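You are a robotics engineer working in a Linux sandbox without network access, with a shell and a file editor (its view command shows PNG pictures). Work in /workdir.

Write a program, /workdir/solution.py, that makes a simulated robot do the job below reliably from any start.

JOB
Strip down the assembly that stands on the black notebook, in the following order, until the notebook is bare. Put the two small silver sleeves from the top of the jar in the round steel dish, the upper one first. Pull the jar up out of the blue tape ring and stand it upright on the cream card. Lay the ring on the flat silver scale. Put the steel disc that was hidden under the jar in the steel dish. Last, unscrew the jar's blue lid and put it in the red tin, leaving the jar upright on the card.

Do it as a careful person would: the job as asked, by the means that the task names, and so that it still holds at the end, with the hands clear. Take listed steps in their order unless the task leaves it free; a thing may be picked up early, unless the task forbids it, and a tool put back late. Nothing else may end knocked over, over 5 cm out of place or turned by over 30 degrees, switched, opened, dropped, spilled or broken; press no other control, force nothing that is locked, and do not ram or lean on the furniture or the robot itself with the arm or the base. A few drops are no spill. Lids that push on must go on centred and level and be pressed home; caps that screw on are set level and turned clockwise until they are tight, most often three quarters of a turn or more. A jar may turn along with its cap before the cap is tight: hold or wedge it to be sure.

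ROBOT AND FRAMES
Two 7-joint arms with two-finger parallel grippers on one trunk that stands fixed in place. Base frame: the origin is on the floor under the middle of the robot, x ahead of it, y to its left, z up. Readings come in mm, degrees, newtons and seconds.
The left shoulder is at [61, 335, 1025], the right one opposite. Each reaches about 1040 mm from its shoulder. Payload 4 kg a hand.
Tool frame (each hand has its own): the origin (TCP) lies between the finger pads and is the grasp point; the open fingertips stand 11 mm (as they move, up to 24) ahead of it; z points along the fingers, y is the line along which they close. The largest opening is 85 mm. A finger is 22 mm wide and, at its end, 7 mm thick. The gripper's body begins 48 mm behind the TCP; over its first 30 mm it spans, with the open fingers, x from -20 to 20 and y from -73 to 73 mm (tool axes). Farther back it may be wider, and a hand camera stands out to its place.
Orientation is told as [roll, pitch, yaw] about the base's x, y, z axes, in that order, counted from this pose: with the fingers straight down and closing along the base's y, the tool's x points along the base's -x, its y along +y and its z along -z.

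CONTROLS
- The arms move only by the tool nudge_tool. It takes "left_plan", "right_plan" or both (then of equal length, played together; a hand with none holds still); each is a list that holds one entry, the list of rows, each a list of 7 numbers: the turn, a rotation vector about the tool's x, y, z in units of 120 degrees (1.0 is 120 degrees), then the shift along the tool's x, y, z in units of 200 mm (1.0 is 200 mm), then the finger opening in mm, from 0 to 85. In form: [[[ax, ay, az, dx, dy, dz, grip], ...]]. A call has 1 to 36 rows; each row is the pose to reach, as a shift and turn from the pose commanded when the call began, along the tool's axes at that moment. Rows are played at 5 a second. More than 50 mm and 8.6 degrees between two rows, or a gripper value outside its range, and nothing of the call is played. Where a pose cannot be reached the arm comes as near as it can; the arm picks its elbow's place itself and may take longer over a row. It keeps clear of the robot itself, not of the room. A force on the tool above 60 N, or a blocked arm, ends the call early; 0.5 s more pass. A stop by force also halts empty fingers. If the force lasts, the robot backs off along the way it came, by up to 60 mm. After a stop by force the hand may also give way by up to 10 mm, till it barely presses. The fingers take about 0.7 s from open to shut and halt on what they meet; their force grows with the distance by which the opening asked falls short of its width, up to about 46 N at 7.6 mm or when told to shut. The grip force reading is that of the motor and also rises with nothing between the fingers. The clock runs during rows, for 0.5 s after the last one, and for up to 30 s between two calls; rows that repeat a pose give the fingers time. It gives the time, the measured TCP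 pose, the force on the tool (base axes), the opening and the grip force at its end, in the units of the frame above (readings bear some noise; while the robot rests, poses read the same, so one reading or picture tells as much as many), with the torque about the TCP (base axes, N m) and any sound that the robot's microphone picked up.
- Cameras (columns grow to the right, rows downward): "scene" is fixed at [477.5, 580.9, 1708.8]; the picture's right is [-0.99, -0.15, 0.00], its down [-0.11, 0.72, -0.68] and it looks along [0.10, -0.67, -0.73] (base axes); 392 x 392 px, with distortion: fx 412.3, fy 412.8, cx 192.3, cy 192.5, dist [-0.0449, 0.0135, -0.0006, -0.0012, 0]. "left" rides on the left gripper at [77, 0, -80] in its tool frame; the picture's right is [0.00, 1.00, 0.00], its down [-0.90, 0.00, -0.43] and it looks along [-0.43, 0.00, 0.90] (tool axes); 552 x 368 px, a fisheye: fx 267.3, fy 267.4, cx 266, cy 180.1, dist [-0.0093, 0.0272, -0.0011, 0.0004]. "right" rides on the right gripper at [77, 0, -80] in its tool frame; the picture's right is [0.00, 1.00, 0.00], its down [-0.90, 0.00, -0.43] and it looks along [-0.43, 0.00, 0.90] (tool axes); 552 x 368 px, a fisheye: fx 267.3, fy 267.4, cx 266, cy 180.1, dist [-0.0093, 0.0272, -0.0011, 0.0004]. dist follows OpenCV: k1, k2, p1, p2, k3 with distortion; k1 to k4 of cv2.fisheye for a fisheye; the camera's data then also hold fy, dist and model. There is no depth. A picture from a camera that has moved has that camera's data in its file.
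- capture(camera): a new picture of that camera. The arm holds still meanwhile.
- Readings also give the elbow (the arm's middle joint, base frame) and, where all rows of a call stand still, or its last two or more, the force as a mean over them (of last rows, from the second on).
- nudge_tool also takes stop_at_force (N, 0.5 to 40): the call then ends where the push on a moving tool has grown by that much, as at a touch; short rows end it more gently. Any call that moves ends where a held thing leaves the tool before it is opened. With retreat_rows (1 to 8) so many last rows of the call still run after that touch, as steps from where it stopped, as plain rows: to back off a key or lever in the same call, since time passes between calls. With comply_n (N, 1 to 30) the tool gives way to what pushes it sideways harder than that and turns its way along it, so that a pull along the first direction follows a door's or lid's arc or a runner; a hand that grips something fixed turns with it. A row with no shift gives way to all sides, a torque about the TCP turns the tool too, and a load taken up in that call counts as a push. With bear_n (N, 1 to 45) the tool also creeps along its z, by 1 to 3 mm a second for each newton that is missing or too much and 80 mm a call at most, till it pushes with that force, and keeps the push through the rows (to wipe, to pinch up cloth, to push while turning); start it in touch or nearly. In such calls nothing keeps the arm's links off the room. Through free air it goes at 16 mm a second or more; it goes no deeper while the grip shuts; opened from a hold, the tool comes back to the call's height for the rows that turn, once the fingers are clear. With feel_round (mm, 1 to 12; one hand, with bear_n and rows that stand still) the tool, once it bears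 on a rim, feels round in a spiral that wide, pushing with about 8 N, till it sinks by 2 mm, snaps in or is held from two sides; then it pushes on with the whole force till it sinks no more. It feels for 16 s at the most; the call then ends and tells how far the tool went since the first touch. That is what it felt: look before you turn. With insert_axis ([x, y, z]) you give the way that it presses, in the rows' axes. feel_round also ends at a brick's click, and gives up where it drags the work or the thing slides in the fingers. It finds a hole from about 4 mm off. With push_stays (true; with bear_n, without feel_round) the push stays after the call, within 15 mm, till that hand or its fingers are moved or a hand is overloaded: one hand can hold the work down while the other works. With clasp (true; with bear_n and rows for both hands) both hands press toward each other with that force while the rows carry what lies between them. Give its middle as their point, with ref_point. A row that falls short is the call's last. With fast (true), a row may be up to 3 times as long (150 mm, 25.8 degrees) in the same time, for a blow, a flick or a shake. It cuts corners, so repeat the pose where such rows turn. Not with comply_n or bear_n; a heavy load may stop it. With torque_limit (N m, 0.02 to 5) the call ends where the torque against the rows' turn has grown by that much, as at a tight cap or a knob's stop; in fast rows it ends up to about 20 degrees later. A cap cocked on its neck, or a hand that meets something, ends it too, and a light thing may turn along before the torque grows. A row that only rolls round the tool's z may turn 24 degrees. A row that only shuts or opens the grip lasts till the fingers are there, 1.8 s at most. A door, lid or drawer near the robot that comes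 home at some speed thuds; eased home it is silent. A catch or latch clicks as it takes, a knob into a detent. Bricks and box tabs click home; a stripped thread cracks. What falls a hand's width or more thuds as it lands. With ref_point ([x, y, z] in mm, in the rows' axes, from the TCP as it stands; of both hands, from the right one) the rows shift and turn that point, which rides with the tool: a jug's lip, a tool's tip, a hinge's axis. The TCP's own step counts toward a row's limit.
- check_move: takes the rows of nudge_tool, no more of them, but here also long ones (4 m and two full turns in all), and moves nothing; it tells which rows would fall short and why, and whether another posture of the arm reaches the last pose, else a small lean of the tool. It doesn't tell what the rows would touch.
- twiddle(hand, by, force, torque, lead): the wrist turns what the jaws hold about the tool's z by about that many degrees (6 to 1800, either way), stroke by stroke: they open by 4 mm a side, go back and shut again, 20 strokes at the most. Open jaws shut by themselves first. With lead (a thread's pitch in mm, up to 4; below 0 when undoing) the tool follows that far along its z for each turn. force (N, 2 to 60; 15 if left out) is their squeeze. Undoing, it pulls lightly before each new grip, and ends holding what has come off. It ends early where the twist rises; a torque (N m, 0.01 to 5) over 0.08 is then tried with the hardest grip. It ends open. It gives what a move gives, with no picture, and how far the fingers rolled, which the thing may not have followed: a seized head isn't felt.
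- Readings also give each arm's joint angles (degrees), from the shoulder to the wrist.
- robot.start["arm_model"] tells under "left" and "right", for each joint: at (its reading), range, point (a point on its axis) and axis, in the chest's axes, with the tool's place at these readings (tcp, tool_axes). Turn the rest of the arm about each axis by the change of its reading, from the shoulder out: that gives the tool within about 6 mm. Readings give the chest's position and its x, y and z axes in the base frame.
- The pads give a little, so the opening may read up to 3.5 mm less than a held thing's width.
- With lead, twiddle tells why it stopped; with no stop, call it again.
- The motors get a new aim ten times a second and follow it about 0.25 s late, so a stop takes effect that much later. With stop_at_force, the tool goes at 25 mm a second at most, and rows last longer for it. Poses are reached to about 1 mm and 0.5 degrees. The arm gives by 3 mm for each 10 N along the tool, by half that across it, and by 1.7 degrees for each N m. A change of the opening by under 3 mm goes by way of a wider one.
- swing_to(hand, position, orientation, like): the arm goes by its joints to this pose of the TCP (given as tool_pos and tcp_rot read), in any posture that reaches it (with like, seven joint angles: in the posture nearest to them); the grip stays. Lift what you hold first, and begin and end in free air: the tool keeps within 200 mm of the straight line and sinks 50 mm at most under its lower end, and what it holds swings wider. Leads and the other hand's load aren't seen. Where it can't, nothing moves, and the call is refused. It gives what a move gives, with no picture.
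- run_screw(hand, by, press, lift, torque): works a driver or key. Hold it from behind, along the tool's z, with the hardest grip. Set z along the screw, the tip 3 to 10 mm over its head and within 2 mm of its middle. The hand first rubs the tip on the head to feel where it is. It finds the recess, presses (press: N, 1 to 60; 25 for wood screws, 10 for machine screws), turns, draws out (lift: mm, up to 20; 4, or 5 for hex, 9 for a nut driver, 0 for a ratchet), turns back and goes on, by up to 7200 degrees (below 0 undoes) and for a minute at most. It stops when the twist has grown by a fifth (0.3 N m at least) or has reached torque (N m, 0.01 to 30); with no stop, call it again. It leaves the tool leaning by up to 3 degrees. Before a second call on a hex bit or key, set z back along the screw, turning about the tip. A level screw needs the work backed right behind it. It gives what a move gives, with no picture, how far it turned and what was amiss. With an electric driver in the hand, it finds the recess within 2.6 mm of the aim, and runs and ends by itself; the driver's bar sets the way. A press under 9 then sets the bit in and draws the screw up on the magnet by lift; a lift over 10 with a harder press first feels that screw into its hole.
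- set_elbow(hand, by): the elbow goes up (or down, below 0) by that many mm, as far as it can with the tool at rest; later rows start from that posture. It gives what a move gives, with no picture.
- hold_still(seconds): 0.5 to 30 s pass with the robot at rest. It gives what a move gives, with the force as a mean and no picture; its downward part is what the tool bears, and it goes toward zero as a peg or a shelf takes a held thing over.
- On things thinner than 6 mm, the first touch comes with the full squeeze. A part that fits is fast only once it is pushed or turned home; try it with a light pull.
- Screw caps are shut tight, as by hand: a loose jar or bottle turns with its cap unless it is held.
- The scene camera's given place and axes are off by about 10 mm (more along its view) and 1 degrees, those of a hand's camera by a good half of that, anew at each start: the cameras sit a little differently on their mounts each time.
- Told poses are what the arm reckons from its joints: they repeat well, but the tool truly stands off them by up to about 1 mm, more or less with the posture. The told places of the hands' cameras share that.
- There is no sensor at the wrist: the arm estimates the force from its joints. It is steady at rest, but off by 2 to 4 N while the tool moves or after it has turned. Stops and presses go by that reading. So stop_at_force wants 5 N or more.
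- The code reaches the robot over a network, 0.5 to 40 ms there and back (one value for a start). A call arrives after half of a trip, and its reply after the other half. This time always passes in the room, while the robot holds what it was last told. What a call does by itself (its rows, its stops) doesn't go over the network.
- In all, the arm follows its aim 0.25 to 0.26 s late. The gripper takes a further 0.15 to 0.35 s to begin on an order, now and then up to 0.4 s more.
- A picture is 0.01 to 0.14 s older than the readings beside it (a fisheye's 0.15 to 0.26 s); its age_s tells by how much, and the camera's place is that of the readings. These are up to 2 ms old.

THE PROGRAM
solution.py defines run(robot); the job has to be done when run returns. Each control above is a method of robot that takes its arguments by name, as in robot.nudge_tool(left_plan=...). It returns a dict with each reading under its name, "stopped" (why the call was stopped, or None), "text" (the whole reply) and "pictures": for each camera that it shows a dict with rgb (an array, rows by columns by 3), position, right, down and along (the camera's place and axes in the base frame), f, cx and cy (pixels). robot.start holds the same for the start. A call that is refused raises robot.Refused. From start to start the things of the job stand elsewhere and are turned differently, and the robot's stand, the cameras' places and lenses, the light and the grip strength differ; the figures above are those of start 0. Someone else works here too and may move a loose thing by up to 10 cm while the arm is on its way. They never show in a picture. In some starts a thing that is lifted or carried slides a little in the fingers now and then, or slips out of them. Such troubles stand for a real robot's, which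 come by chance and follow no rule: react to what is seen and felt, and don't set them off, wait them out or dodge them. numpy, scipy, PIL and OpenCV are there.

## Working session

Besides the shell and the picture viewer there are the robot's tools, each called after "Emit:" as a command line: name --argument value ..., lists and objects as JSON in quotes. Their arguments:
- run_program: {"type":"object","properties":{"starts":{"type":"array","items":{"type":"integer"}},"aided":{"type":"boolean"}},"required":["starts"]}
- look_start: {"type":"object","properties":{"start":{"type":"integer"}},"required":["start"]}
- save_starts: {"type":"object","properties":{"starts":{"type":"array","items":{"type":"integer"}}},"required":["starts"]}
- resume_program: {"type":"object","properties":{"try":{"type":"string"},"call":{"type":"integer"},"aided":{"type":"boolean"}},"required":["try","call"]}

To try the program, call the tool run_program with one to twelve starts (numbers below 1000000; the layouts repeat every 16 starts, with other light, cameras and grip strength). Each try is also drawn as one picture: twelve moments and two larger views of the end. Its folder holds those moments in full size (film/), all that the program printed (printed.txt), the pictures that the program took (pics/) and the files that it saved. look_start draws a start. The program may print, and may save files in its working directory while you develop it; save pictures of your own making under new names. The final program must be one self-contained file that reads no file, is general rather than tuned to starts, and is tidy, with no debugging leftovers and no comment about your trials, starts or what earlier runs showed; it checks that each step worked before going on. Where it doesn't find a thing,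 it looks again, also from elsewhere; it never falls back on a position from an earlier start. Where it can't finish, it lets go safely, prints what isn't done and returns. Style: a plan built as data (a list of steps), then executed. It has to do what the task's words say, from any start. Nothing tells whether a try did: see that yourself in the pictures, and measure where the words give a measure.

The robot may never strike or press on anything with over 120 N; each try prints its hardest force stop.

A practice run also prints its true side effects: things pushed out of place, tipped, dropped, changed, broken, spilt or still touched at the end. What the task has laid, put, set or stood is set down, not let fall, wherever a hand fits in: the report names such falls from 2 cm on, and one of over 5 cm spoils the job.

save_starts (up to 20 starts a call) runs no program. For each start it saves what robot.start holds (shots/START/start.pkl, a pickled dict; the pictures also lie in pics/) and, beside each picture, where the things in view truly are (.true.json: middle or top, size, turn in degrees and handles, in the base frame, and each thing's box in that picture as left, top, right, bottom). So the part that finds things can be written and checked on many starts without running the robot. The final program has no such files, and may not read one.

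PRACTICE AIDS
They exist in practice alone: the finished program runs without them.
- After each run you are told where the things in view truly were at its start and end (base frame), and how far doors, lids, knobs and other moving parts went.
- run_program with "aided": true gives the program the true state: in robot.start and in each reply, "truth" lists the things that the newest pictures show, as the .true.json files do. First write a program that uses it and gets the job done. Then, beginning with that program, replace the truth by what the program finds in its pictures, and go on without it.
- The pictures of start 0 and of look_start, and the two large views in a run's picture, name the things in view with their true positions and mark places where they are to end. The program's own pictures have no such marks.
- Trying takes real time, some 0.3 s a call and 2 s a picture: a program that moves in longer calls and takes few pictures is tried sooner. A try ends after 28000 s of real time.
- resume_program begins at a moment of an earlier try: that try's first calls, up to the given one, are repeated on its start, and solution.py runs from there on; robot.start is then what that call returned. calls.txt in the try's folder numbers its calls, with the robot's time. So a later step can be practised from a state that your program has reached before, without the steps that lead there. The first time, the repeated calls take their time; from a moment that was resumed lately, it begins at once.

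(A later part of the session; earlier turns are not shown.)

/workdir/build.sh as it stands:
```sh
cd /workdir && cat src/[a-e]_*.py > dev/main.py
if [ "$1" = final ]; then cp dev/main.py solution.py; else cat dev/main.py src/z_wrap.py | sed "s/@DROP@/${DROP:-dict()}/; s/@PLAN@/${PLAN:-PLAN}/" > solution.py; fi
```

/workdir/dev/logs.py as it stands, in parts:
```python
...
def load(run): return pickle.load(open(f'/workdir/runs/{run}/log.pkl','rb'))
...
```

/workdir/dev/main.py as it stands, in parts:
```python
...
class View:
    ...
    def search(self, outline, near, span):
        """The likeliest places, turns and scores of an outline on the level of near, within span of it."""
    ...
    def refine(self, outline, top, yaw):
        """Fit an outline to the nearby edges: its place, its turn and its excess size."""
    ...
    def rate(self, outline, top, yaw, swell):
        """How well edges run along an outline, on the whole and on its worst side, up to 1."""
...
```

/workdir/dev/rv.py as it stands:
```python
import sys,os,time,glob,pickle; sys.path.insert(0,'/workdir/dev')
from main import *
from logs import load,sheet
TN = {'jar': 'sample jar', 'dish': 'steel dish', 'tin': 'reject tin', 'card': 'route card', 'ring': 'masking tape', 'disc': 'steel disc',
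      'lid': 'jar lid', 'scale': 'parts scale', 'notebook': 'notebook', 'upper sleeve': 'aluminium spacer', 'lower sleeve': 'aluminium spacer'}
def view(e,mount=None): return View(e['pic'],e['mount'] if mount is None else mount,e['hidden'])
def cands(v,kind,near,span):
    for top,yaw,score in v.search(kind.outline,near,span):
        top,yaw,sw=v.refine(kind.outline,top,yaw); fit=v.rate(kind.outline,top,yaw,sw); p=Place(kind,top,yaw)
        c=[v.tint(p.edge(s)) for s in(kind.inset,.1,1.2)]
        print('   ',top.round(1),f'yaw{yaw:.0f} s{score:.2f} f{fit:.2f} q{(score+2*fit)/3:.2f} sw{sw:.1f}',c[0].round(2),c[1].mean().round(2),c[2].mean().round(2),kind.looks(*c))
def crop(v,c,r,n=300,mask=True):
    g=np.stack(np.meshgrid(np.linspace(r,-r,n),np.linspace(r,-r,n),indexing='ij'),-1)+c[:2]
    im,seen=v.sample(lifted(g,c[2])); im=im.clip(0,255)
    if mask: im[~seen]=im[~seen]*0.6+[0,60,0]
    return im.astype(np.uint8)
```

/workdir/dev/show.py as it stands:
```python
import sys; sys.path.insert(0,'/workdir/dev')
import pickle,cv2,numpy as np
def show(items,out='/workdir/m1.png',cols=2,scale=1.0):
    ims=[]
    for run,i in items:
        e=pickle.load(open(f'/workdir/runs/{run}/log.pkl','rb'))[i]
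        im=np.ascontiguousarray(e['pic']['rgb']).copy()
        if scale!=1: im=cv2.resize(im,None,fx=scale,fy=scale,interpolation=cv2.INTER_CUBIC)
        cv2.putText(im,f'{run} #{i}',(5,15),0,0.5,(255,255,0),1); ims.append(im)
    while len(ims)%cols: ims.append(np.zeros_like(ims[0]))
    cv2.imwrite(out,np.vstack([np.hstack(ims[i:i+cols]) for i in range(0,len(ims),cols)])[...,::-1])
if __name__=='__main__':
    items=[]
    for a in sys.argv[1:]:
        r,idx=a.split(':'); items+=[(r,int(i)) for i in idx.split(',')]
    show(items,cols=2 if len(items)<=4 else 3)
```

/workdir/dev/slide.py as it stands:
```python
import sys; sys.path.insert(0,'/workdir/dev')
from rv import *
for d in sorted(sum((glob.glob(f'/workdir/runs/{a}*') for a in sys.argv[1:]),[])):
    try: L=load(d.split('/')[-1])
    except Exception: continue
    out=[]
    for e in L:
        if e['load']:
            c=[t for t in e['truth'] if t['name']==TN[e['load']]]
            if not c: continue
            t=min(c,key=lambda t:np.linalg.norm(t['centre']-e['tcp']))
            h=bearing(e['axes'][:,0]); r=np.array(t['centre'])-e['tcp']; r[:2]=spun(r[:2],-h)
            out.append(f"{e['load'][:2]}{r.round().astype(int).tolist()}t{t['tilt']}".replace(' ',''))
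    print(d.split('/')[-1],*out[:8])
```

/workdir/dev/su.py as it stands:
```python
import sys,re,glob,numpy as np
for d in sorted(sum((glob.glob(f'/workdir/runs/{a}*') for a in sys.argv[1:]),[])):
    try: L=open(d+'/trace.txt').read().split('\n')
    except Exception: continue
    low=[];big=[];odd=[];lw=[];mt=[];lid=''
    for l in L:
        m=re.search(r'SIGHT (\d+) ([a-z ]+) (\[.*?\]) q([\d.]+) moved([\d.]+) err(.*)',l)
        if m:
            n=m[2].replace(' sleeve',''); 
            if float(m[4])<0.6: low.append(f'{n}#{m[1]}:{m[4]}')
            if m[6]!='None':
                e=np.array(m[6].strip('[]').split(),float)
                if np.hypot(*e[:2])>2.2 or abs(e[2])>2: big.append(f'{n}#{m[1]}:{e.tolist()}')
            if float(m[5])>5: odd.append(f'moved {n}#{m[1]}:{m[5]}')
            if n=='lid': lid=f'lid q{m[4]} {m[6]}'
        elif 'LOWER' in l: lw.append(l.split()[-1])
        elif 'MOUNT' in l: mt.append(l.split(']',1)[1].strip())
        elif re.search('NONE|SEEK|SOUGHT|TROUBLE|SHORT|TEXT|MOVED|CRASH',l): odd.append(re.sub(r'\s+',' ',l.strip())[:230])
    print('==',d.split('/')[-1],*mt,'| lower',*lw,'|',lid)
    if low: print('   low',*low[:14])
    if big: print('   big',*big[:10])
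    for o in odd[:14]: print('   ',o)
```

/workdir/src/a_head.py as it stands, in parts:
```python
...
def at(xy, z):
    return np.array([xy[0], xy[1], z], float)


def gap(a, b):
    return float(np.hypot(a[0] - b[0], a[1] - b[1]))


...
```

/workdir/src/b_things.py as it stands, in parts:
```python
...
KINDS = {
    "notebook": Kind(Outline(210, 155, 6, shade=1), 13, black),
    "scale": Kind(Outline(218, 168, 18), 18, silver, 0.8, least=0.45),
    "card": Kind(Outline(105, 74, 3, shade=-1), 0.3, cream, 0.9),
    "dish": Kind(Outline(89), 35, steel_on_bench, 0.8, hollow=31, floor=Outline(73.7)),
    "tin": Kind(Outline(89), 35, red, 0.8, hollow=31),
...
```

```bash
cd /workdir && for d in runs/016_start8[25]; do echo "== $d"; awk '/STEP put the lid/,0' $d/trace.txt | grep "SIGHT\|SEEK\|LOWER\|TROUBLE\|MOVED\|CRASH\|DROP\|TEXT" | sed 's/  */ /g; s/, /,/g; s/Trouble//; s/,False//g' | cut -c1-170 | head -14; done; awk '/SIGHT 37 disc/,/SEEK 38/' runs/016_start82/trace.txt | cut -c1-150;  awk '/SIGHT 41 disc/,/SEEK 42/' runs/016_start85/trace.txt | cut -c1-150
```

```text
== runs/016_start82
 465.2 DROP lid 4 [ 661. -56. 1031.]
 469.1 TROUBLE ('the lid slipped out of the fingers')
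 474.2 SEEK 49 lid 2.4s [] true [([634.0,-16.0,928.0],90)]
 479.5 SEEK 50 lid 2.6s [] true [([634.0,-16.0,928.0],90)]
 485.0 SEEK 51 lid 2.7s [] true []
 485.0 TROUBLE ('cannot find the lid')
 491.7 SEEK 52 lid 2.3s [] true [([634.0,-16.0,928.0],90)]
 496.9 SEEK 53 lid 2.7s [] true [([634.0,-16.0,928.0],90)]
 502.5 SEEK 54 lid 2.8s [] true []
 502.5 TROUBLE ('cannot find the lid')
 509.2 SEEK 55 lid 2.5s [] true [([634.0,-16.0,928.0],90)]
 514.7 SEEK 56 lid 2.8s [] true [([634.0,-16.0,928.0],90)]
 520.4 SEEK 57 lid 3.1s [] true []
 520.4 TROUBLE ('cannot find the lid')
== runs/016_start85
 441.2 DROP lid 2 [ 563. -16. 1032.]
 444.2 TROUBLE ('the lid slipped out of the fingers')
 448.8 SEEK 49 lid 2.5s [] true [([599.0,-84.0,919.0],154)]
 454.2 SEEK 50 lid 2.8s [] true [([599.0,-84.0,919.0],154)]
 459.9 SEEK 51 lid 2.7s [([600,-104,933],0.77),([600,-104,933],0.77)] true [([599.0,-84.0,919.0],154)]
 466.9 SIGHT 52 lid [598.9 -85.7 933. ] q0.60 moved18.4 err[-0.1 -1.7 -9. ] 
 469.2 SIGHT 53 lid NONE 
 469.2 TROUBLE ('cannot find the lid')
 473.6 SEEK 54 lid 2.4s [] true [([599.0,-84.0,919.0],154)]
 479.1 SEEK 55 lid 2.7s [([595,-77,915],0.45)] true [([599.0,-84.0,919.0],154)]
 485.4 SIGHT 56 lid [598.7 -85.5 915. ] q0.87 moved9.0 err[ -0.3 -1.5 -27. ] 
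 490.9 TROUBLE ('the fingers met something above the lid')
 494.7 SIGHT 57 lid [598.3 -85.4 915. ] q0.80 moved0.4 err[ -0.7 -1.4 -26. ] 
 499.3 TROUBLE ('the fingers met something above the lid')
 291.7 SIGHT 37 disc [710.5 112.4 925. ] q0.96 moved0.2 err[0.5 0.4 0. ] 
 293.4 #183 l n4 [700.1 116.  964.2] h-19 t15 o62 -> [701.0, 116.4, 964.0] F[-0.1, -1.5, 1.6] w62.2 q[22, 43, 7, 59, -6, 63, 4] 
 295.1 #184 l n6 [700.1 116.  938.2] h-19 t15 o62 -> [699.4, 116.1, 937.9] F[-0.7, -0.8, -0.7] w62.2 q[22, 44, 7, 62, -6, 59, 4] 
 297.2 #185 l n2 [700.1 116.  938.2] h-19 t15 o0 -> [700.1, 116.1, 938.3] F[-0.4, 0.7, 0.4] w44.0 q[22, 44, 7, 62, -6, 59, 4] 
 299.4 TEXT 186 nudge_tool ['stopped in row 3 (left hand): the held thing left the tool; the commanded pose is now the measured one'] stopped in row 3
 300.6 #187 l n3 [700.1 116.  954.2] h-19 t15 o0 -> [700.1, 116.1, 953.9] F[0.6, 0.1, -0.1] w0.0 q[21, 44, 7, 61, -6, 61, 5] SHORT stopped in row 3 (l
 300.6 TROUBLE Trouble('the disc slipped out of the fingers')
 302.1 #188 l n5 [ 700.1  116.1 1013.9] h-19 t15 o0 -> [699.8, 116.2, 1014.3] F[-1.0, -1.0, 0.6] w0.0 q[21, 42, 7, 53, -6, 70, 4] 
 304.2 #189 l n8 [ 600.  150. 1150.] h0 t27 o85 -> [600.7, 150.1, 1149.9] F[-0.3, -0.2, 0.4] w85.1 q[34, 17, 15, 74, 6, 64, -22] 
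 305.2 SEEK 38 disc 2.0s [([711, 113, 925], 0.86, False), ([711, 113, 925], 0.86, False), ([679, -202, 930], 0.48, False)] true [([711.0, 113.0, 919.0
 317.9 SIGHT 41 disc [713.4 313.2 912. ] q0.82 moved1.6 err[0.4 0.2 0. ] 
 319.4 #200 l n3 [701.6 313.5 951.7] h-2 t30 o62 -> [702.1, 313.0, 951.5] F[-0.7, 0.5, -1.1] w62.0 q[-5, 32, -10, 90, 11, 29, -8] 
 321.1 #201 l n6 [701.6 313.5 925.7] h-2 t30 o62 -> [701.2, 313.3, 925.5] F[1.8, 0.1, 1.0] w62.0 q[-4, 34, -9, 92, 11, 25, -9] 
 323.1 #202 l n2 [701.6 313.5 925.7] h-2 t30 o0 -> [701.7, 313.2, 925.2] F[1.6, 0.2, 1.0] w43.2 q[-4, 34, -9, 92, 11, 25, -9] 
 324.2 #203 l n3 [701.6 313.5 941.7] h-2 t30 o0 -> [701.7, 313.4, 941.6] F[1.7, -1.0, -2.0] w43.2 q[-5, 33, -9, 91, 11, 28, -8] 
 324.2 DROP disc 9 [768. 525. 990.]
 326.1 TEXT 204 nudge_tool ['stopped in row 7 (left hand): the held thing left the tool; the commanded pose is now the measured one'] stopped in row 7
 327.2 #205 l n3 [738.7 437.1 974.9] h17 t30 o0 -> [738.9, 433.6, 974.9] F[1.5, 0.4, -0.3] w0.0 q[-8, 36, -2, 78, 9, 38, -15] SHORT None
 327.2 TROUBLE Trouble('the disc slipped out of the fingers')
 328.9 #206 l n6 [ 738.7  437.1 1034.9] h17 t30 o0 -> [738.9, 434.5, 1035.2] F[1.9, -0.6, 0.0] w0.0 q[-8, 33, -2, 71, 8, 47, -14] 
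 331.0 #207 l n8 [ 600.  420. 1130.] h0 t27 o85 -> [599.7, 418.5, 1130.5] F[1.5, -0.3, -0.7] w85.2 q[-21, 14, -11, 82, -3, 58, 12] 
 332.0 SEEK 42 disc 2.3s [([714, 312, 912], 0.59, False), ([714, 312, 912], 0.59, False), ([790, 537, 936], 0.51, False)] true [([714.0, 313.0, 906.0]
```

```bash
cd /workdir && python3 dev/slide.py 015 016; python3 dev/su.py 016 | grep "=="; for d in runs/016_start8[25] runs/014_start68; do echo $d; grep -h "o0 ->" $d/trace.txt | awk '{for(i=1;i<=NF;i++) if($i ~ /^w[0-9]/) printf "%s ", substr($i,2)} END{print ""}'; done; sed -n 1,40p runs/016_start82/calls.txt | cut -c1-200 | head -5; ls runs/016_start82
```

```text
015_start70 up[7,1,-18]t90 lo[5,0,-22]t0
015_start78 lo[5,1,-21]t180
015_start79 lo[4,-1,-20]t90
015_start81 up[5,0,-22]t1 lo[5,0,-22]t180
016_start77 up[9,0,-19]t1 lo[7,0,-20]t0 ja[1,-1,-12]t0
016_start82 up[5,0,-20]t0 lo[4,1,-22]t0 ja[5,0,-16]t0 ri[6,-46,-18]t0 di[11,0,-19]t1
016_start83 up[8,-1,-19]t0 lo[7,0,-20]t0 ja[1,0,-12]t0
016_start85 up[11,0,-18]t0 lo[9,0,-19]t0 ja[7,0,-13]t0 ri[6,-46,-17]t1 di[12,0,-20]t0
runs/016_start82
21.8 21.8 21.5 21.5 21.5 21.5 0.0 0.0 0.0 0.0 21.8 21.8 21.8 21.8 21.8 21.8 0.0 0.0 0.0 0.0 62.9 62.9 62.9 62.9 62.9 62.9 62.9 18.5 18.5 0.0 0.0 19.6 19.6 19.6 19.6 19.6 19.6 44.0 0.0 0.0 43.7 43.7 0.0 0.0 43.3 43.3 0.0 0.0 43.3 43.3 43.3 43.3 43.3 43.3 62.5 54.0 54.0 54.0 54.0 54.4 54.4 54.0 54.0 54.0 54.0 54.0 54.0 54.0 62.2 0.0 0.0 
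runs/016_start85
21.6 21.6 21.6 21.6 21.6 21.6 0.0 0.0 0.0 0.0 21.6 21.6 21.6 21.6 21.6 21.6 0.0 0.0 0.0 0.0 62.8 62.8 62.8 62.8 62.8 62.8 18.0 18.0 0.0 0.0 20.0 20.0 20.0 20.0 20.0 20.0 43.6 43.6 0.0 0.0 43.2 43.2 0.0 0.0 43.2 43.2 43.2 43.2 43.2 43.2 62.8 53.6 53.6 54.0 54.0 53.6 53.6 54.0 54.0 53.6 53.6 53.6 62.8 0.0 0.0 
runs/014_start68
22.0 22.0 22.0 22.0 22.0 22.0 0.0 0.0 0.0 0.0 22.0 22.0 22.0 22.0 22.0 22.0 0.0 0.0 0.0 0.0 62.3 62.3 62.3 62.3 62.3 62.3 18.1 18.1 18.1 18.1 18.1 18.1 44.1 44.1 0.0 0.0 43.5 43.5 43.5 43.5 43.5 43.5 62.3 53.2 53.2 54.3 54.3 53.2 53.2 54.3 54.3 53.2 53.2 53.2 61.9 53.2 53.2 53.2 
1 5.6 s nudge_tool
2 11.1 s nudge_tool
3 13.8 s nudge_tool
4 14.9 s hold_still
5 14.9 s capture
calls.txt
film
film.png
log.pkl
pics
printed.txt
solution.py
trace.txtTraceback (most recent call last):
  File "/workdir/dev/su.py", line 12, in <module>
    e=np.array(m[6].strip('[]').split(),float)
ValueError: could not convert string to float: ']'
```

```bash
cd /workdir && cp solution.py dev/sol_016.py && cat > solution.py <<'E'
import numpy as np
def run(robot):
    def mv(rows):
        L=robot.nudge_tool(left_plan=[[[0,0,0,x/200,y/200,z/200,0] for x,y,z in rows]]); return L
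    def rep(L):
        P=robot.capture(camera='left'); d=[t for t in P['truth'] if t['name']=='steel disc']
        print(L['time_s'],L['left_grip_width'],L['left_grasp_force'],d and (np.round(np.array(d[0]['centre'])-L['left_tool_pos']).tolist(),d[0]['tilt']),L['stopped'] and 'LEFT')
        return L['left_grip_width']>20
    s,c=np.sin(np.radians(15)),np.cos(np.radians(15))
    for k in range(8):
        if not rep(mv([(5*s,0,-5*c)])): return
    for k in range(10):
        if not rep(mv([(0,(-1)**k*-30*i,0) for i in (1,2)])): return
E
grep -n "^#18[3-5]\|#18[3-5] " runs/016_start82/trace.txt | cut -c1-80; grep "#17[3-4] \|#160 " runs/014_start68/trace.txt | cut -c1-90;  grep -B3 "DROP disc 10" runs/016_start85/trace.txt | cut -c1-90
```

```text
148: 293.4 #183 l n4 [700.1 116.  964.2] h-19 t15 o62 -> [701.0, 116.4, 964.0] F
149: 295.1 #184 l n6 [700.1 116.  938.2] h-19 t15 o62 -> [699.4, 116.1, 937.9] F
150: 297.2 #185 l n2 [700.1 116.  938.2] h-19 t15 o0 -> [700.1, 116.1, 938.3] F[
 251.4 #160 l n2 [558.5 105.2 938.2] h-25 t15 o0 -> [558.0, 104.7, 938.3] F[-0.9, 0.4, -1.
 270.0 #173 l n2 [575.7 220.1 925.2] h-58 t15 o0 -> [576.1, 219.2, 925.6] F[1.6, 0.7, 1.2]
 271.1 #174 l n3 [575.7 220.1 941.2] h-58 t15 o0 -> [575.4, 219.1, 940.9] F[0.1, 0.3, -1.0
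 287.1 #179 l n6 [659.8 177.2 938.7] h-15 t30 o62 -> [660.0, 177.0, 938.6] F[1.4, 0.9, 0.2
 289.2 #180 l n2 [659.8 177.2 938.7] h-15 t30 o0 -> [660.1, 177.2, 939.0] F[1.2, 0.9, -0.7
 290.3 #181 l n3 [659.8 177.2 954.7] h-15 t30 o0 -> [659.7, 177.6, 955.3] F[0.4, -0.9, -3.
 290.3 DROP disc 10 [735. 418. 982.]
```

Emit:
resume_program --try "016_start82" --call 185 --aided true

```text
start 82: the program ran to its end; ended at 300 s after 6 calls; force stops 0; side effects: none; picture: runs/017_start82/film.png
truly, at the start (base frame, mm): aluminium spacer middle [663.0, 150.0, 1046.0], turned -90.0 degrees; steel dish middle [679.0, 536.0, 918.0], turned -26.0 degrees; aluminium spacer middle [663.0, 150.0, 1026.0], turned -90.0 degrees; sample jar middle [663.0, 150.0, 969.0], turned -90.0 degrees; route card middle [603.0, 8.0, 900.0], turned -177.0 degrees; masking tape middle [663.0, 150.0, 925.0], turned -90.0 degrees; parts scale pan top [681.0, -210.0, 918.0], turned -90.0 degrees; steel disc middle [663.0, 150.0, 919.0], turned -90.0 degrees; reject tin middle [839.0, -123.0, 918.0], turned 81.0 degrees; jar lid middle [663.0, 150.0, 1009.0], turned -90.0 degrees; parts scale tare button middle [577.0, -265.0, 919.0], slid to -0.0 (shut 0.0, open 2.0); notebook middle [663.0, 150.0, 906.0], turned -90.0 degrees; parts scale middle [663.0, -210.0, 909.0], turned -90.0 degrees
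truly, at the end (base frame, mm): steel dish middle [675.0, 536.0, 918.0], turned -25.0 degrees; sample jar middle [603.0, 9.0, 944.0], turned -98.0 degrees; route card middle [603.0, 8.0, 900.0], turned -177.0 degrees; masking tape middle [678.0, -208.0, 930.0], turned -144.0 degrees; parts scale pan top [681.0, -210.0, 918.0], turned -90.0 degrees; steel disc middle [710.0, 113.0, 919.0], turned -92.0 degrees; reject tin middle [839.0, -123.0, 918.0], turned 81.0 degrees; notebook middle [663.0, 150.0, 906.0], turned -90.0 degrees; jar lid middle [603.0, 9.0, 984.0], turned -98.0 degrees; parts scale tare button middle [577.0, -265.0, 919.0], slid to -0.0 (shut 0.0, open 2.0); parts scale middle [663.0, -210.0, 909.0], turned -90.0 degrees; orange switch cable middle [963.0, -454.0, 1069.0]; start button middle [845.0, -662.0, 962.0], slid to -0.0 (shut 0.0, open 4.0); marked pin middle [1061.0, -109.0, 935.0], turned -36.0 degrees; marked pin middle [1061.0, -117.0, 935.0], turned -25.0 degrees; marked pin middle [1069.0, -109.0, 935.0], turned 7.0 degrees
truly, parts that move: parts scale tare button slides from 0 (shut) to 2 (open) mm: -0 at the start, -0 to -0 on the way, -0 at the end; start button slides from 0 (shut) to 4 (open) mm: -0 at the start, -0 to -0 on the way, -0 at the end; focus button slides from 0 (shut) to 4 (open) mm: -0 at the start, -0 to -0 on the way, -0 at the end
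297.9 44.0 47.1 ([10.0, -4.0, -20.0], 0) None
298.6 44.0 47.8 ([10.0, -3.0, -19.0], 0) None
300.5 0.0 39.0 ([9.0, -3.0, -34.0], 0) LEFT
```

```bash
cd /workdir && sh build.sh && python3 dev/show.py 016_start77:32 016_start83:32 016_start82:49,50 016_start85:49,56 && cat > /tmp/t.py <<'E'
import sys; sys.path.insert(0,'/workdir/dev')
from rv import *
for r,idx,n in (('016_start77',(32,33),'ring'),('016_start83',(32,33),'ring'),('016_start85',(49,50,56),'lid')):
    L=load(r)
    for i in idx:
        t=[t for t in L[i]['truth'] if t['name']==TN[n]][0]; k=KINDS[n]
        for dz in (0,10):
            v=view(L[i]); c=at(t['centre'],900+k.height+dz); top,yaw,s=next(v.search(k.outline,c,25),(c,0,0)); top,yaw,sw=v.refine(k.outline,top,yaw)
            print(r[-2:],i,dz,f'e{gap(top,c):.0f} s{s:.2f} q{(s+2*v.rate(k.outline,top,yaw,sw))/3:.2f} sw{sw:.1f}')
E
python3 /tmp/t.py; for d in runs/01[346]*; do echo -n "${d: -2} "; for s in disc lid; do awk "/STEP put the $s/,0" $d/trace.txt | grep -m1 " o0 -> .* w[45]" | grep -o " t[0-9]* " | tr -d '\n'; done; echo -n "; "; done
```

```text
77 32 0 e13 s0.64 q0.56 sw-0.7
77 32 10 e2 s0.82 q0.83 sw1.6
77 33 0 e2 s0.71 q0.66 sw-1.5
77 33 10 e10 s0.69 q0.67 sw-0.5
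83 32 0 e6 s0.62 q0.55 sw1.4
83 32 10 e1 s0.75 q0.63 sw-0.0
83 33 0 e0 s0.91 q0.91 sw1.3
83 33 10 e1 s0.91 q0.91 sw-0.4
85 49 0 e1 s0.94 q0.90 sw-0.1
85 49 10 e2 s0.94 q0.90 sw-0.9
85 50 0 e2 s0.92 q0.84 sw-0.0
85 50 10 e4 s0.90 q0.83 sw-0.7
85 56 0 e1 s0.91 q0.87 sw0.9
85 56 10 e1 s0.87 q0.86 sw-0.5
51 ; 53  t30  t14 ; 55  t15  t32 ; 56  t30  t12 ; 59  t30  t34 ; 60  t15  t27 ; 51  t22  t30 ; 65  t15  t30 ; 66  t15  t30 ; 68  t15  t30 ; 70 ; 73  t15  t12 ; 74  t15  t30 ; 77 ; 77 ; 82  t15 ; 83 ; 85  t30 ; 
```

View /workdir/m1.png

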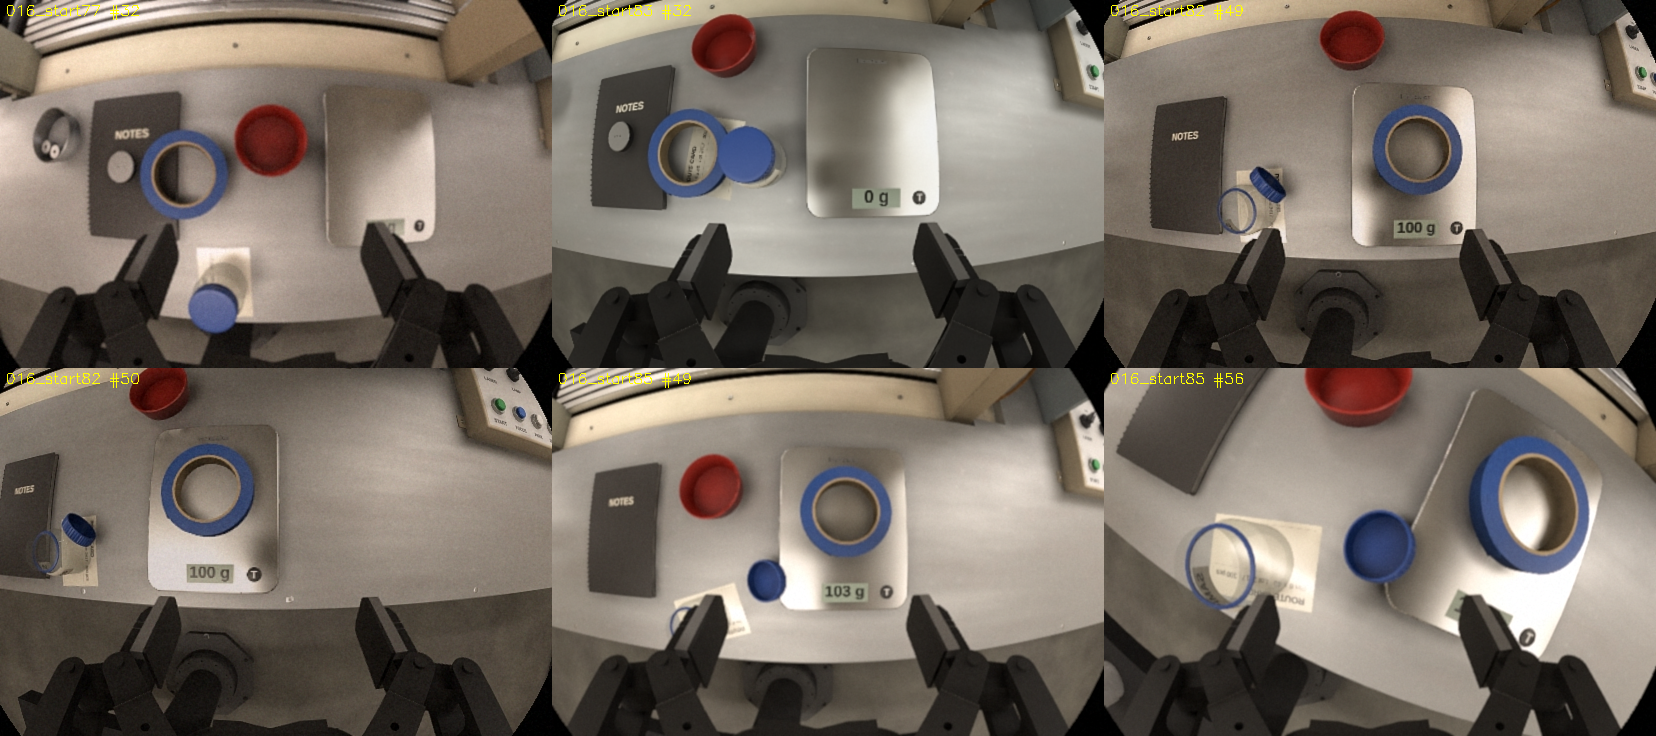

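```bash
cd /workdir && wc -l src/* && cat src/a_head.py src/b_things.py
```

```text
  126 src/a_head.py
  242 src/b_things.py
  197 src/c_view.py
  125 src/d_hand.py
  536 src/e_job.py
   96 src/z_wrap.py
 1322 total
"""Strip down the assembly on the notebook: sleeves, jar, tape ring, disc, and last the jar's lid.

The things are found by their outlines in the hand cameras' pictures. The job is the list PLAN at
the end of this file. Lengths are in mm, angles in degrees, places in the robot's base frame.
"""
from copy import copy
from dataclasses import dataclass, replace
from itertools import islice
from typing import Callable

import cv2
import numpy as np
from scipy.ndimage import maximum_filter1d
from scipy.optimize import least_squares
from scipy.spatial.transform import Rotation

BENCH = 900.0                           # height of the bench top
UP = np.array([0.0, 0.0, 1.0])
PAD = 11.0                              # half the width of a finger
OPEN = 85.0
LENS = np.array([77.0, 0.0, -80.0])     # a hand camera's place and line of sight, in tool axes
SIGHT = np.array([-0.43, 0.0, 0.90])
FAIR, GOOD = 0.4, 0.57                  # quality of a sighting that is worth a closer look, and that is trusted
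TRIES = 4


class Trouble(Exception):
    """A step cannot go on as planned."""


# ---------------------------------------------------------------------------------------- geometry

def way(heading):
    return np.array([np.cos(np.radians(heading)), np.sin(np.radians(heading)), 0.0])


def bearing(v):
    return float(np.degrees(np.arctan2(v[1], v[0])))


def at(xy, z):
    return np.array([xy[0], xy[1], z], float)


def gap(a, b):
    return float(np.hypot(a[0] - b[0], a[1] - b[1]))


def spun(points, yaw):
    c, s, _ = way(yaw)
    return points @ np.array([[c, s], [-s, c]])


def lifted(points, z):
    return np.concatenate([points, np.full((*points.shape[:-1], 1), float(z))], -1)


def block(*spans):
    """A coarse grid of points that fills a box."""
    ticks = [np.linspace(a, b, int(np.ceil(abs(b - a) / 25)) + 1) for a, b in spans]
    return np.stack(np.meshgrid(*ticks), -1).reshape(-1, 3)


def drum(middle, radius, heights):
    """Rings of points round an upright axis."""
    return np.array([at(middle, z) + radius * way(a) for z in heights for a in range(0, 360, 20)])


class Pose:
    """A place of the TCP. The camera side faces the heading; the fingers lean that way by the tilt."""

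    def __init__(self, p, heading, tilt):
        self.p, self.heading, self.tilt = np.array(p, float), float(heading), float(tilt)
        cos, sin, _ = way(tilt)
        x, z = way(heading) * cos + UP * sin, way(heading) * sin - UP * cos
        self.axes = np.column_stack([x, way(heading - 90), z])

    def __add__(self, shift):
        return Pose(self.p + shift, self.heading, self.tilt)

    def moved(self, up=0.0, back=0.0):
        return self + (UP * up - way(self.heading) * back)

    def toward(self, other, part):
        return Pose(self.p + part * (other.p - self.p), self.heading + part * (other.heading - self.heading),
                    self.tilt + part * (other.tilt - self.tilt))

    def line_to(self, other, step, turn):
        """The poses after this one on the straight way to the other, at most a step and a turn apart."""
        swing = np.hypot(other.heading - self.heading, other.tilt - self.tilt)
        count = max(1, int(np.ceil(max(np.linalg.norm(other.p - self.p) / step, swing / turn))))
        return [self.toward(other, k / count) for k in range(1, count + 1)]

    def carry(self, points):
        return self.p + points @ self.axes.T

    def lowest_tip(self, opening):
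        return self.carry(np.array([-PAD, 0, tip_lead(opening)]))[2]


def aimed(local, point, heading, tilt):
    """The pose that brings a point given in tool axes to a point in the room."""
    pose = Pose(point, heading, tilt)
    return pose + -(pose.axes @ local)


def tip_lead(opening):
    """How far the fingertips, which swing on an arc, stand ahead of the TCP."""
    return 11 + 0.94 * (np.sqrt(57.15 ** 2 - (opening / 2 - 5) ** 2) - 43.1)


def finger_parts(opening):
    """The pads and links of both fingers as convex bodies, in tool axes."""
    side, tip = opening / 2, tip_lead(opening)
    knuckle = block((-13, 13), (side - 2, side + 17), (tip - 39, tip - 39))
    pad = np.vstack([knuckle, block((-13, 13), (side - 2, side + 9), (tip - 15, tip + 2))])
    link = np.vstack([knuckle, block((-8, 8), (side + 34, side + 34), (tip - 46, tip - 46)),
                      block((-20, 20), (5, 50), (-55, -55)), block((-8, 8), (76, 76), (-62, -62))])
    return [part * [1, sign, 1] for part in (pad, link) for sign in (1, -1)]


HAND_BODY = np.vstack([block((-53, 20), (-15, 15), (-120, -83)), block((60, 101), (-15, 15), (-105, -78)),
                       block((38, 87), (-50, 50), (-170, -142)), drum((0, 0), 38, (-100, -125)),
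                       drum((0, 0), 46, range(-330, -149, 30))])


# ------------------------------------------------------------------------------------------ things

class Outline:
    """A circle or a rectangle with round corners. Shade is 1 if it is darker inside, -1 if lighter."""
    reach = np.inf          # how far to either side its look stays the same

    def __init__(self, length, width=None, corner=0.0, shade=0):
        self.round, self.shade = width is None, shade
        self.half = np.array([length, width or length]) / 2
        self.corner = length / 2 if self.round else corner
        if self.round:
            self.normals = np.array([way(a)[:2] for a in range(-45, 315, 3)])
            self.points = self.normals * self.corner
        else:
            self.normals = np.repeat([way(a)[:2] for a in (0, 90, 180, 270)], 30, axis=0)
            along = spun(self.normals, 90) * np.tile(np.linspace(-1, 1, 30), 4)[:, None]
            self.points = self.normals * self.half + along * (self.half - corner)
        self.size = np.linalg.norm(self.points, axis=1).max()
        self.yaws = [0.0] if self.round else np.arange(0.0, 180.0, 3.0)

    def outside(self, points):
        """How far points, given in the outline's own axes, lie outside it."""
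        beyond = np.abs(points) - (self.half - self.corner)
        return np.linalg.norm(np.maximum(beyond, 0), axis=-1) + np.minimum(beyond.max(-1), 0) - self.corner

    def extent(self, slant):
        return self.size

    def posed(self, yaw, slant):
        """Its points and normals in the base's axes, as they show along a line of sight of this slant."""
        return spun(self.points, yaw), spun(self.normals, yaw)


class Barrel(Outline):
    """A shiny cylinder on its side. It shows as lengthwise stripes that stop at both its ends."""
    reach = 40.0

    def __init__(self, length, diameter):
        super().__init__(length, diameter)
        self.yaws = np.arange(0.0, 180.0, 10.0)
        run = np.linspace(-0.85, 0.85, 12)
        ends = [[(x, y) for y in run] for x in (1, 1, -1, -1)]
        stripes = [[(x, y) for x in run] for y in np.linspace(-1, 1, 6)]
        self.lines = np.array(ends + stripes) * self.half

    def extent(self, slant):
        return self.size + 2 * self.half[1] * np.linalg.norm(slant)

    def posed(self, yaw, slant):
        (lengthwise, crosswise), (x, y), radius = spun(slant, -yaw), np.moveaxis(self.lines, -1, 0), self.half[1]
        wide = np.hypot(1, crosswise)
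        bow = lengthwise * (np.sqrt(radius ** 2 - y ** 2) + crosswise * y) / wide
        lines = spun(np.stack([x + bow, y * wide], -1), yaw) - slant * radius
        normals = spun(np.gradient(lines, axis=1), 90).reshape(-1, 2)
        return lines.reshape(-1, 2), normals / np.linalg.norm(normals, axis=1, keepdims=True)


@dataclass(frozen=True)
class Grip:
    width: float            # of the thing between the pads
    depth: float            # of the fingertips under the thing's top
    wide: float             # opening to come down round it
    loose: float            # opening to let it go
    tilt: float             # least tilt of the hand
    short: float            # how far short of a goal the camera sees the goal past the held thing
    ahead: float = 0.0      # of the thing's middle from the middle of the pads
    aside: float = 0.0      # of the pads from the thing's middle
    dip: float = np.inf     # how far the fingertips fit into a vessel beside the thing


@dataclass(frozen=True)
class Kind:
    outline: Outline        # of the top face
    height: float
    looks: Callable         # whether the colours of its face, its middle and its surroundings fit
    inset: float = 0.85     # where the face's colour is read, as a part of the outline
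    grip: Grip = None
    hollow: float = 0.0     # depth of a vessel
    floor: Outline = None   # of a vessel whose rim shows more than one edge
    hole: float = 0.0       # radius of a ring's hole
    bulge: float = 0.0      # by how much the body stands out past the top face
    least: float = GOOD     # quality that will do where the thing is expected

    @property
    def lying(self):
        return isinstance(self.outline, Barrel)

    @property
    def forms(self):
        """The ways in which the same thing may rest."""
        return SLEEVE_FORMS if self in SLEEVE_FORMS else (self,)

    def grasp(self, top, heading, tilt):
        """The pose that grips the thing, with the fingers' lower corners just clear of its support."""
        grip, lean = self.grip, np.sin(np.radians(tilt))
        ahead = min(grip.ahead, self.height / 2 / lean - PAD)
        depth = min(grip.depth, self.height - 1.3 - (PAD + ahead) * lean)
        return aimed([ahead, grip.aside, tip_lead(grip.width)], top - UP * depth, heading, tilt)


def grey(colour):
    return colour.max() < 1.45 * colour.min()


def blue(face, middle, around):
    return face[2] > 1.3 * face[0]


def red(face, middle, around):
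    return face[0] > 1.7 * face[1]


def black(face, middle, around):
    return face.mean() < 0.75 * around.mean()


def cream(face, middle, around):
    return face.mean() > 0.95 and grey(face)


def silver(face, middle, around):
    return face.mean() > 0.45 and grey(face)


def steel(face, middle, around):
    return grey(face)


def steel_on_bench(face, middle, around):
    return grey(face) and around.mean() > 0.55


def bored(face, middle, around):
    return grey(face) and middle.mean() < 0.85 * face.mean()


SLEEVE = Kind(Outline(21.2), 20, bored, 0.65, Grip(22, 12, 50, 28, tilt=12, short=25))
LYING_SLEEVE = Kind(Barrel(19, 21), 22, steel, 0.5, Grip(21, 17, 50, 28, tilt=12, short=25, ahead=2), least=FAIR)
SLEEVE_FORMS = (SLEEVE, LYING_SLEEVE)
OPEN_JAR = Kind(Outline(50), 88, lambda *_: True, 0.7, Grip(64, 49, OPEN, OPEN, tilt=12, short=70, ahead=-3), bulge=7)
KINDS = {
    "notebook": Kind(Outline(210, 155, 6, shade=1), 13, black),
    "scale": Kind(Outline(218, 168, 18), 18, silver, 0.8, least=0.45),
    "card": Kind(Outline(105, 74, 3, shade=-1), 0.3, cream, 0.9),
    "dish": Kind(Outline(89), 35, steel_on_bench, 0.8, hollow=31, floor=Outline(73.7)),
    "tin": Kind(Outline(89), 35, red, 0.8, hollow=31),
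    "ring": Kind(Outline(112), 25, blue, 0.87, Grip(19, 18, 30, 30, tilt=20, short=55, aside=47.5), hole=38),
    "disc": Kind(Outline(44), 12, steel, 0.7, Grip(44, 12, 62, 47, tilt=15, short=45, ahead=5.5)),
    "jar": Kind(Outline(54), 91, blue, 0.7, Grip(64, 52, OPEN, OPEN, tilt=12, short=70, ahead=-3), bulge=5),
    "lid": Kind(Outline(54), 15, blue, 0.7, Grip(54, 6, 64, 57.5, tilt=12, short=50, ahead=-4, dip=7.5)),
    "lower sleeve": SLEEVE,
    "upper sleeve": SLEEVE,
}
FURNISHINGS = ("notebook", "scale", "card", "dish", "tin")
STACK = ("disc", "jar", "lower sleeve", "upper sleeve")
SLEEVES = STACK[2:]


@dataclass(frozen=True)
class Place:
    """Where a thing stands."""
    kind: Kind
    top: np.ndarray         # middle of its top face
    yaw: float = 0.0
    quality: float = 0.0    # of the sighting, up to 1
    view: "View" = None     # the picture that showed it
    ray: np.ndarray = None  # the way to it in that camera's axes
    lost: bool = False      # it has fallen, and the place is only a guess

    def revised(self):
        """The same sighting under the camera's present mount."""
        line = self.view.axes @ self.ray
        return replace(self, top=self.view.origin + line * (self.top[2] - self.view.origin[2]) / line[2])

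    @property
    def base(self):
        return self.top[2] - self.kind.height

    @property
    def surface(self):
        """The height at which it bears other things."""
        return self.top[2] - self.kind.hollow

    def edge(self, scale=1.0):
        return lifted(self.top[:2] + spun(self.kind.outline.points * scale, self.yaw), self.top[2])

    def outside(self, points):
        return self.kind.outline.outside(spun(points[..., :2] - self.top[:2], -self.yaw)) - self.kind.bulge

    def body(self):
        return drum(self.top, self.kind.outline.size + self.kind.bulge + 1, (self.base, self.top[2]))


class Bench(dict):
    """The places of the things that are not in a hand, by name."""

    def others(self, *names):
        return [place for name, place in self.items() if name not in names]

    def contents(self, goal):
        return [name for name, place in self.items() if name not in FURNISHINGS and not place.lost
                and self[goal].outside(place.top) < 0 and abs(place.base - self[goal].surface) < 3]

    def twins(self, name):
        return [place for place in self.others(name) if place.kind in self[name].kind.forms]

    def stacked(self, point):
        """The parts whose middles lie on one upright line with the point."""
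        return [name for name, place in self.items() if name not in FURNISHINGS and gap(place.top, point) < 12]

    def ground(self, point, *without):
        """The height of whatever would bear a thing at this point."""
        return max([BENCH] + [place.surface for place in self.others(*without)
                              if place.outside(point) < 0 and gap(place.top, point) >= place.kind.hole])

    def admits(self, name, place):
        """Whether a thing can be at this place: borne by something, and not stuck in anything."""
        walls = [other for other in self.others(name) if other.top[2] > place.base + 3 > other.base]
        return (abs(self.ground(place.top, name) - place.base) < 1
                and all(abs(wall.outside(place.top)) > place.kind.outline.half.min() - 4 for wall in walls))

    def room(self):
        """How far ahead the air is sure to be free: as far as things stand on the bench."""
        return max([700.0] + [self[name].edge()[:, 0].max() + 5 for name in FURNISHINGS if name in self])

    def lift_needed(self, points, margin, *without):
        """How far the points have to rise to clear all things by the margin."""
        lift = BENCH + margin - points[:, 2].min()
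        for place in self.others(*without):
            over = points[place.outside(points) < margin, 2]
            lift = max(lift, place.top[2] + margin - over.min(initial=np.inf))
        return max(lift, 0.0)

    def shift(self, name, found):
        """Note a new sighting; what is stacked with the thing has moved along with it."""
        old = self[name]
        if abs(old.top[2] - found.top[2]) < 1 and not old.lost:
            for other in self.contents(name) if name in FURNISHINGS else self.stacked(old.top):
                self[other] = replace(self[other], top=self[other].top + found.top - old.top)
        self[name] = found
```

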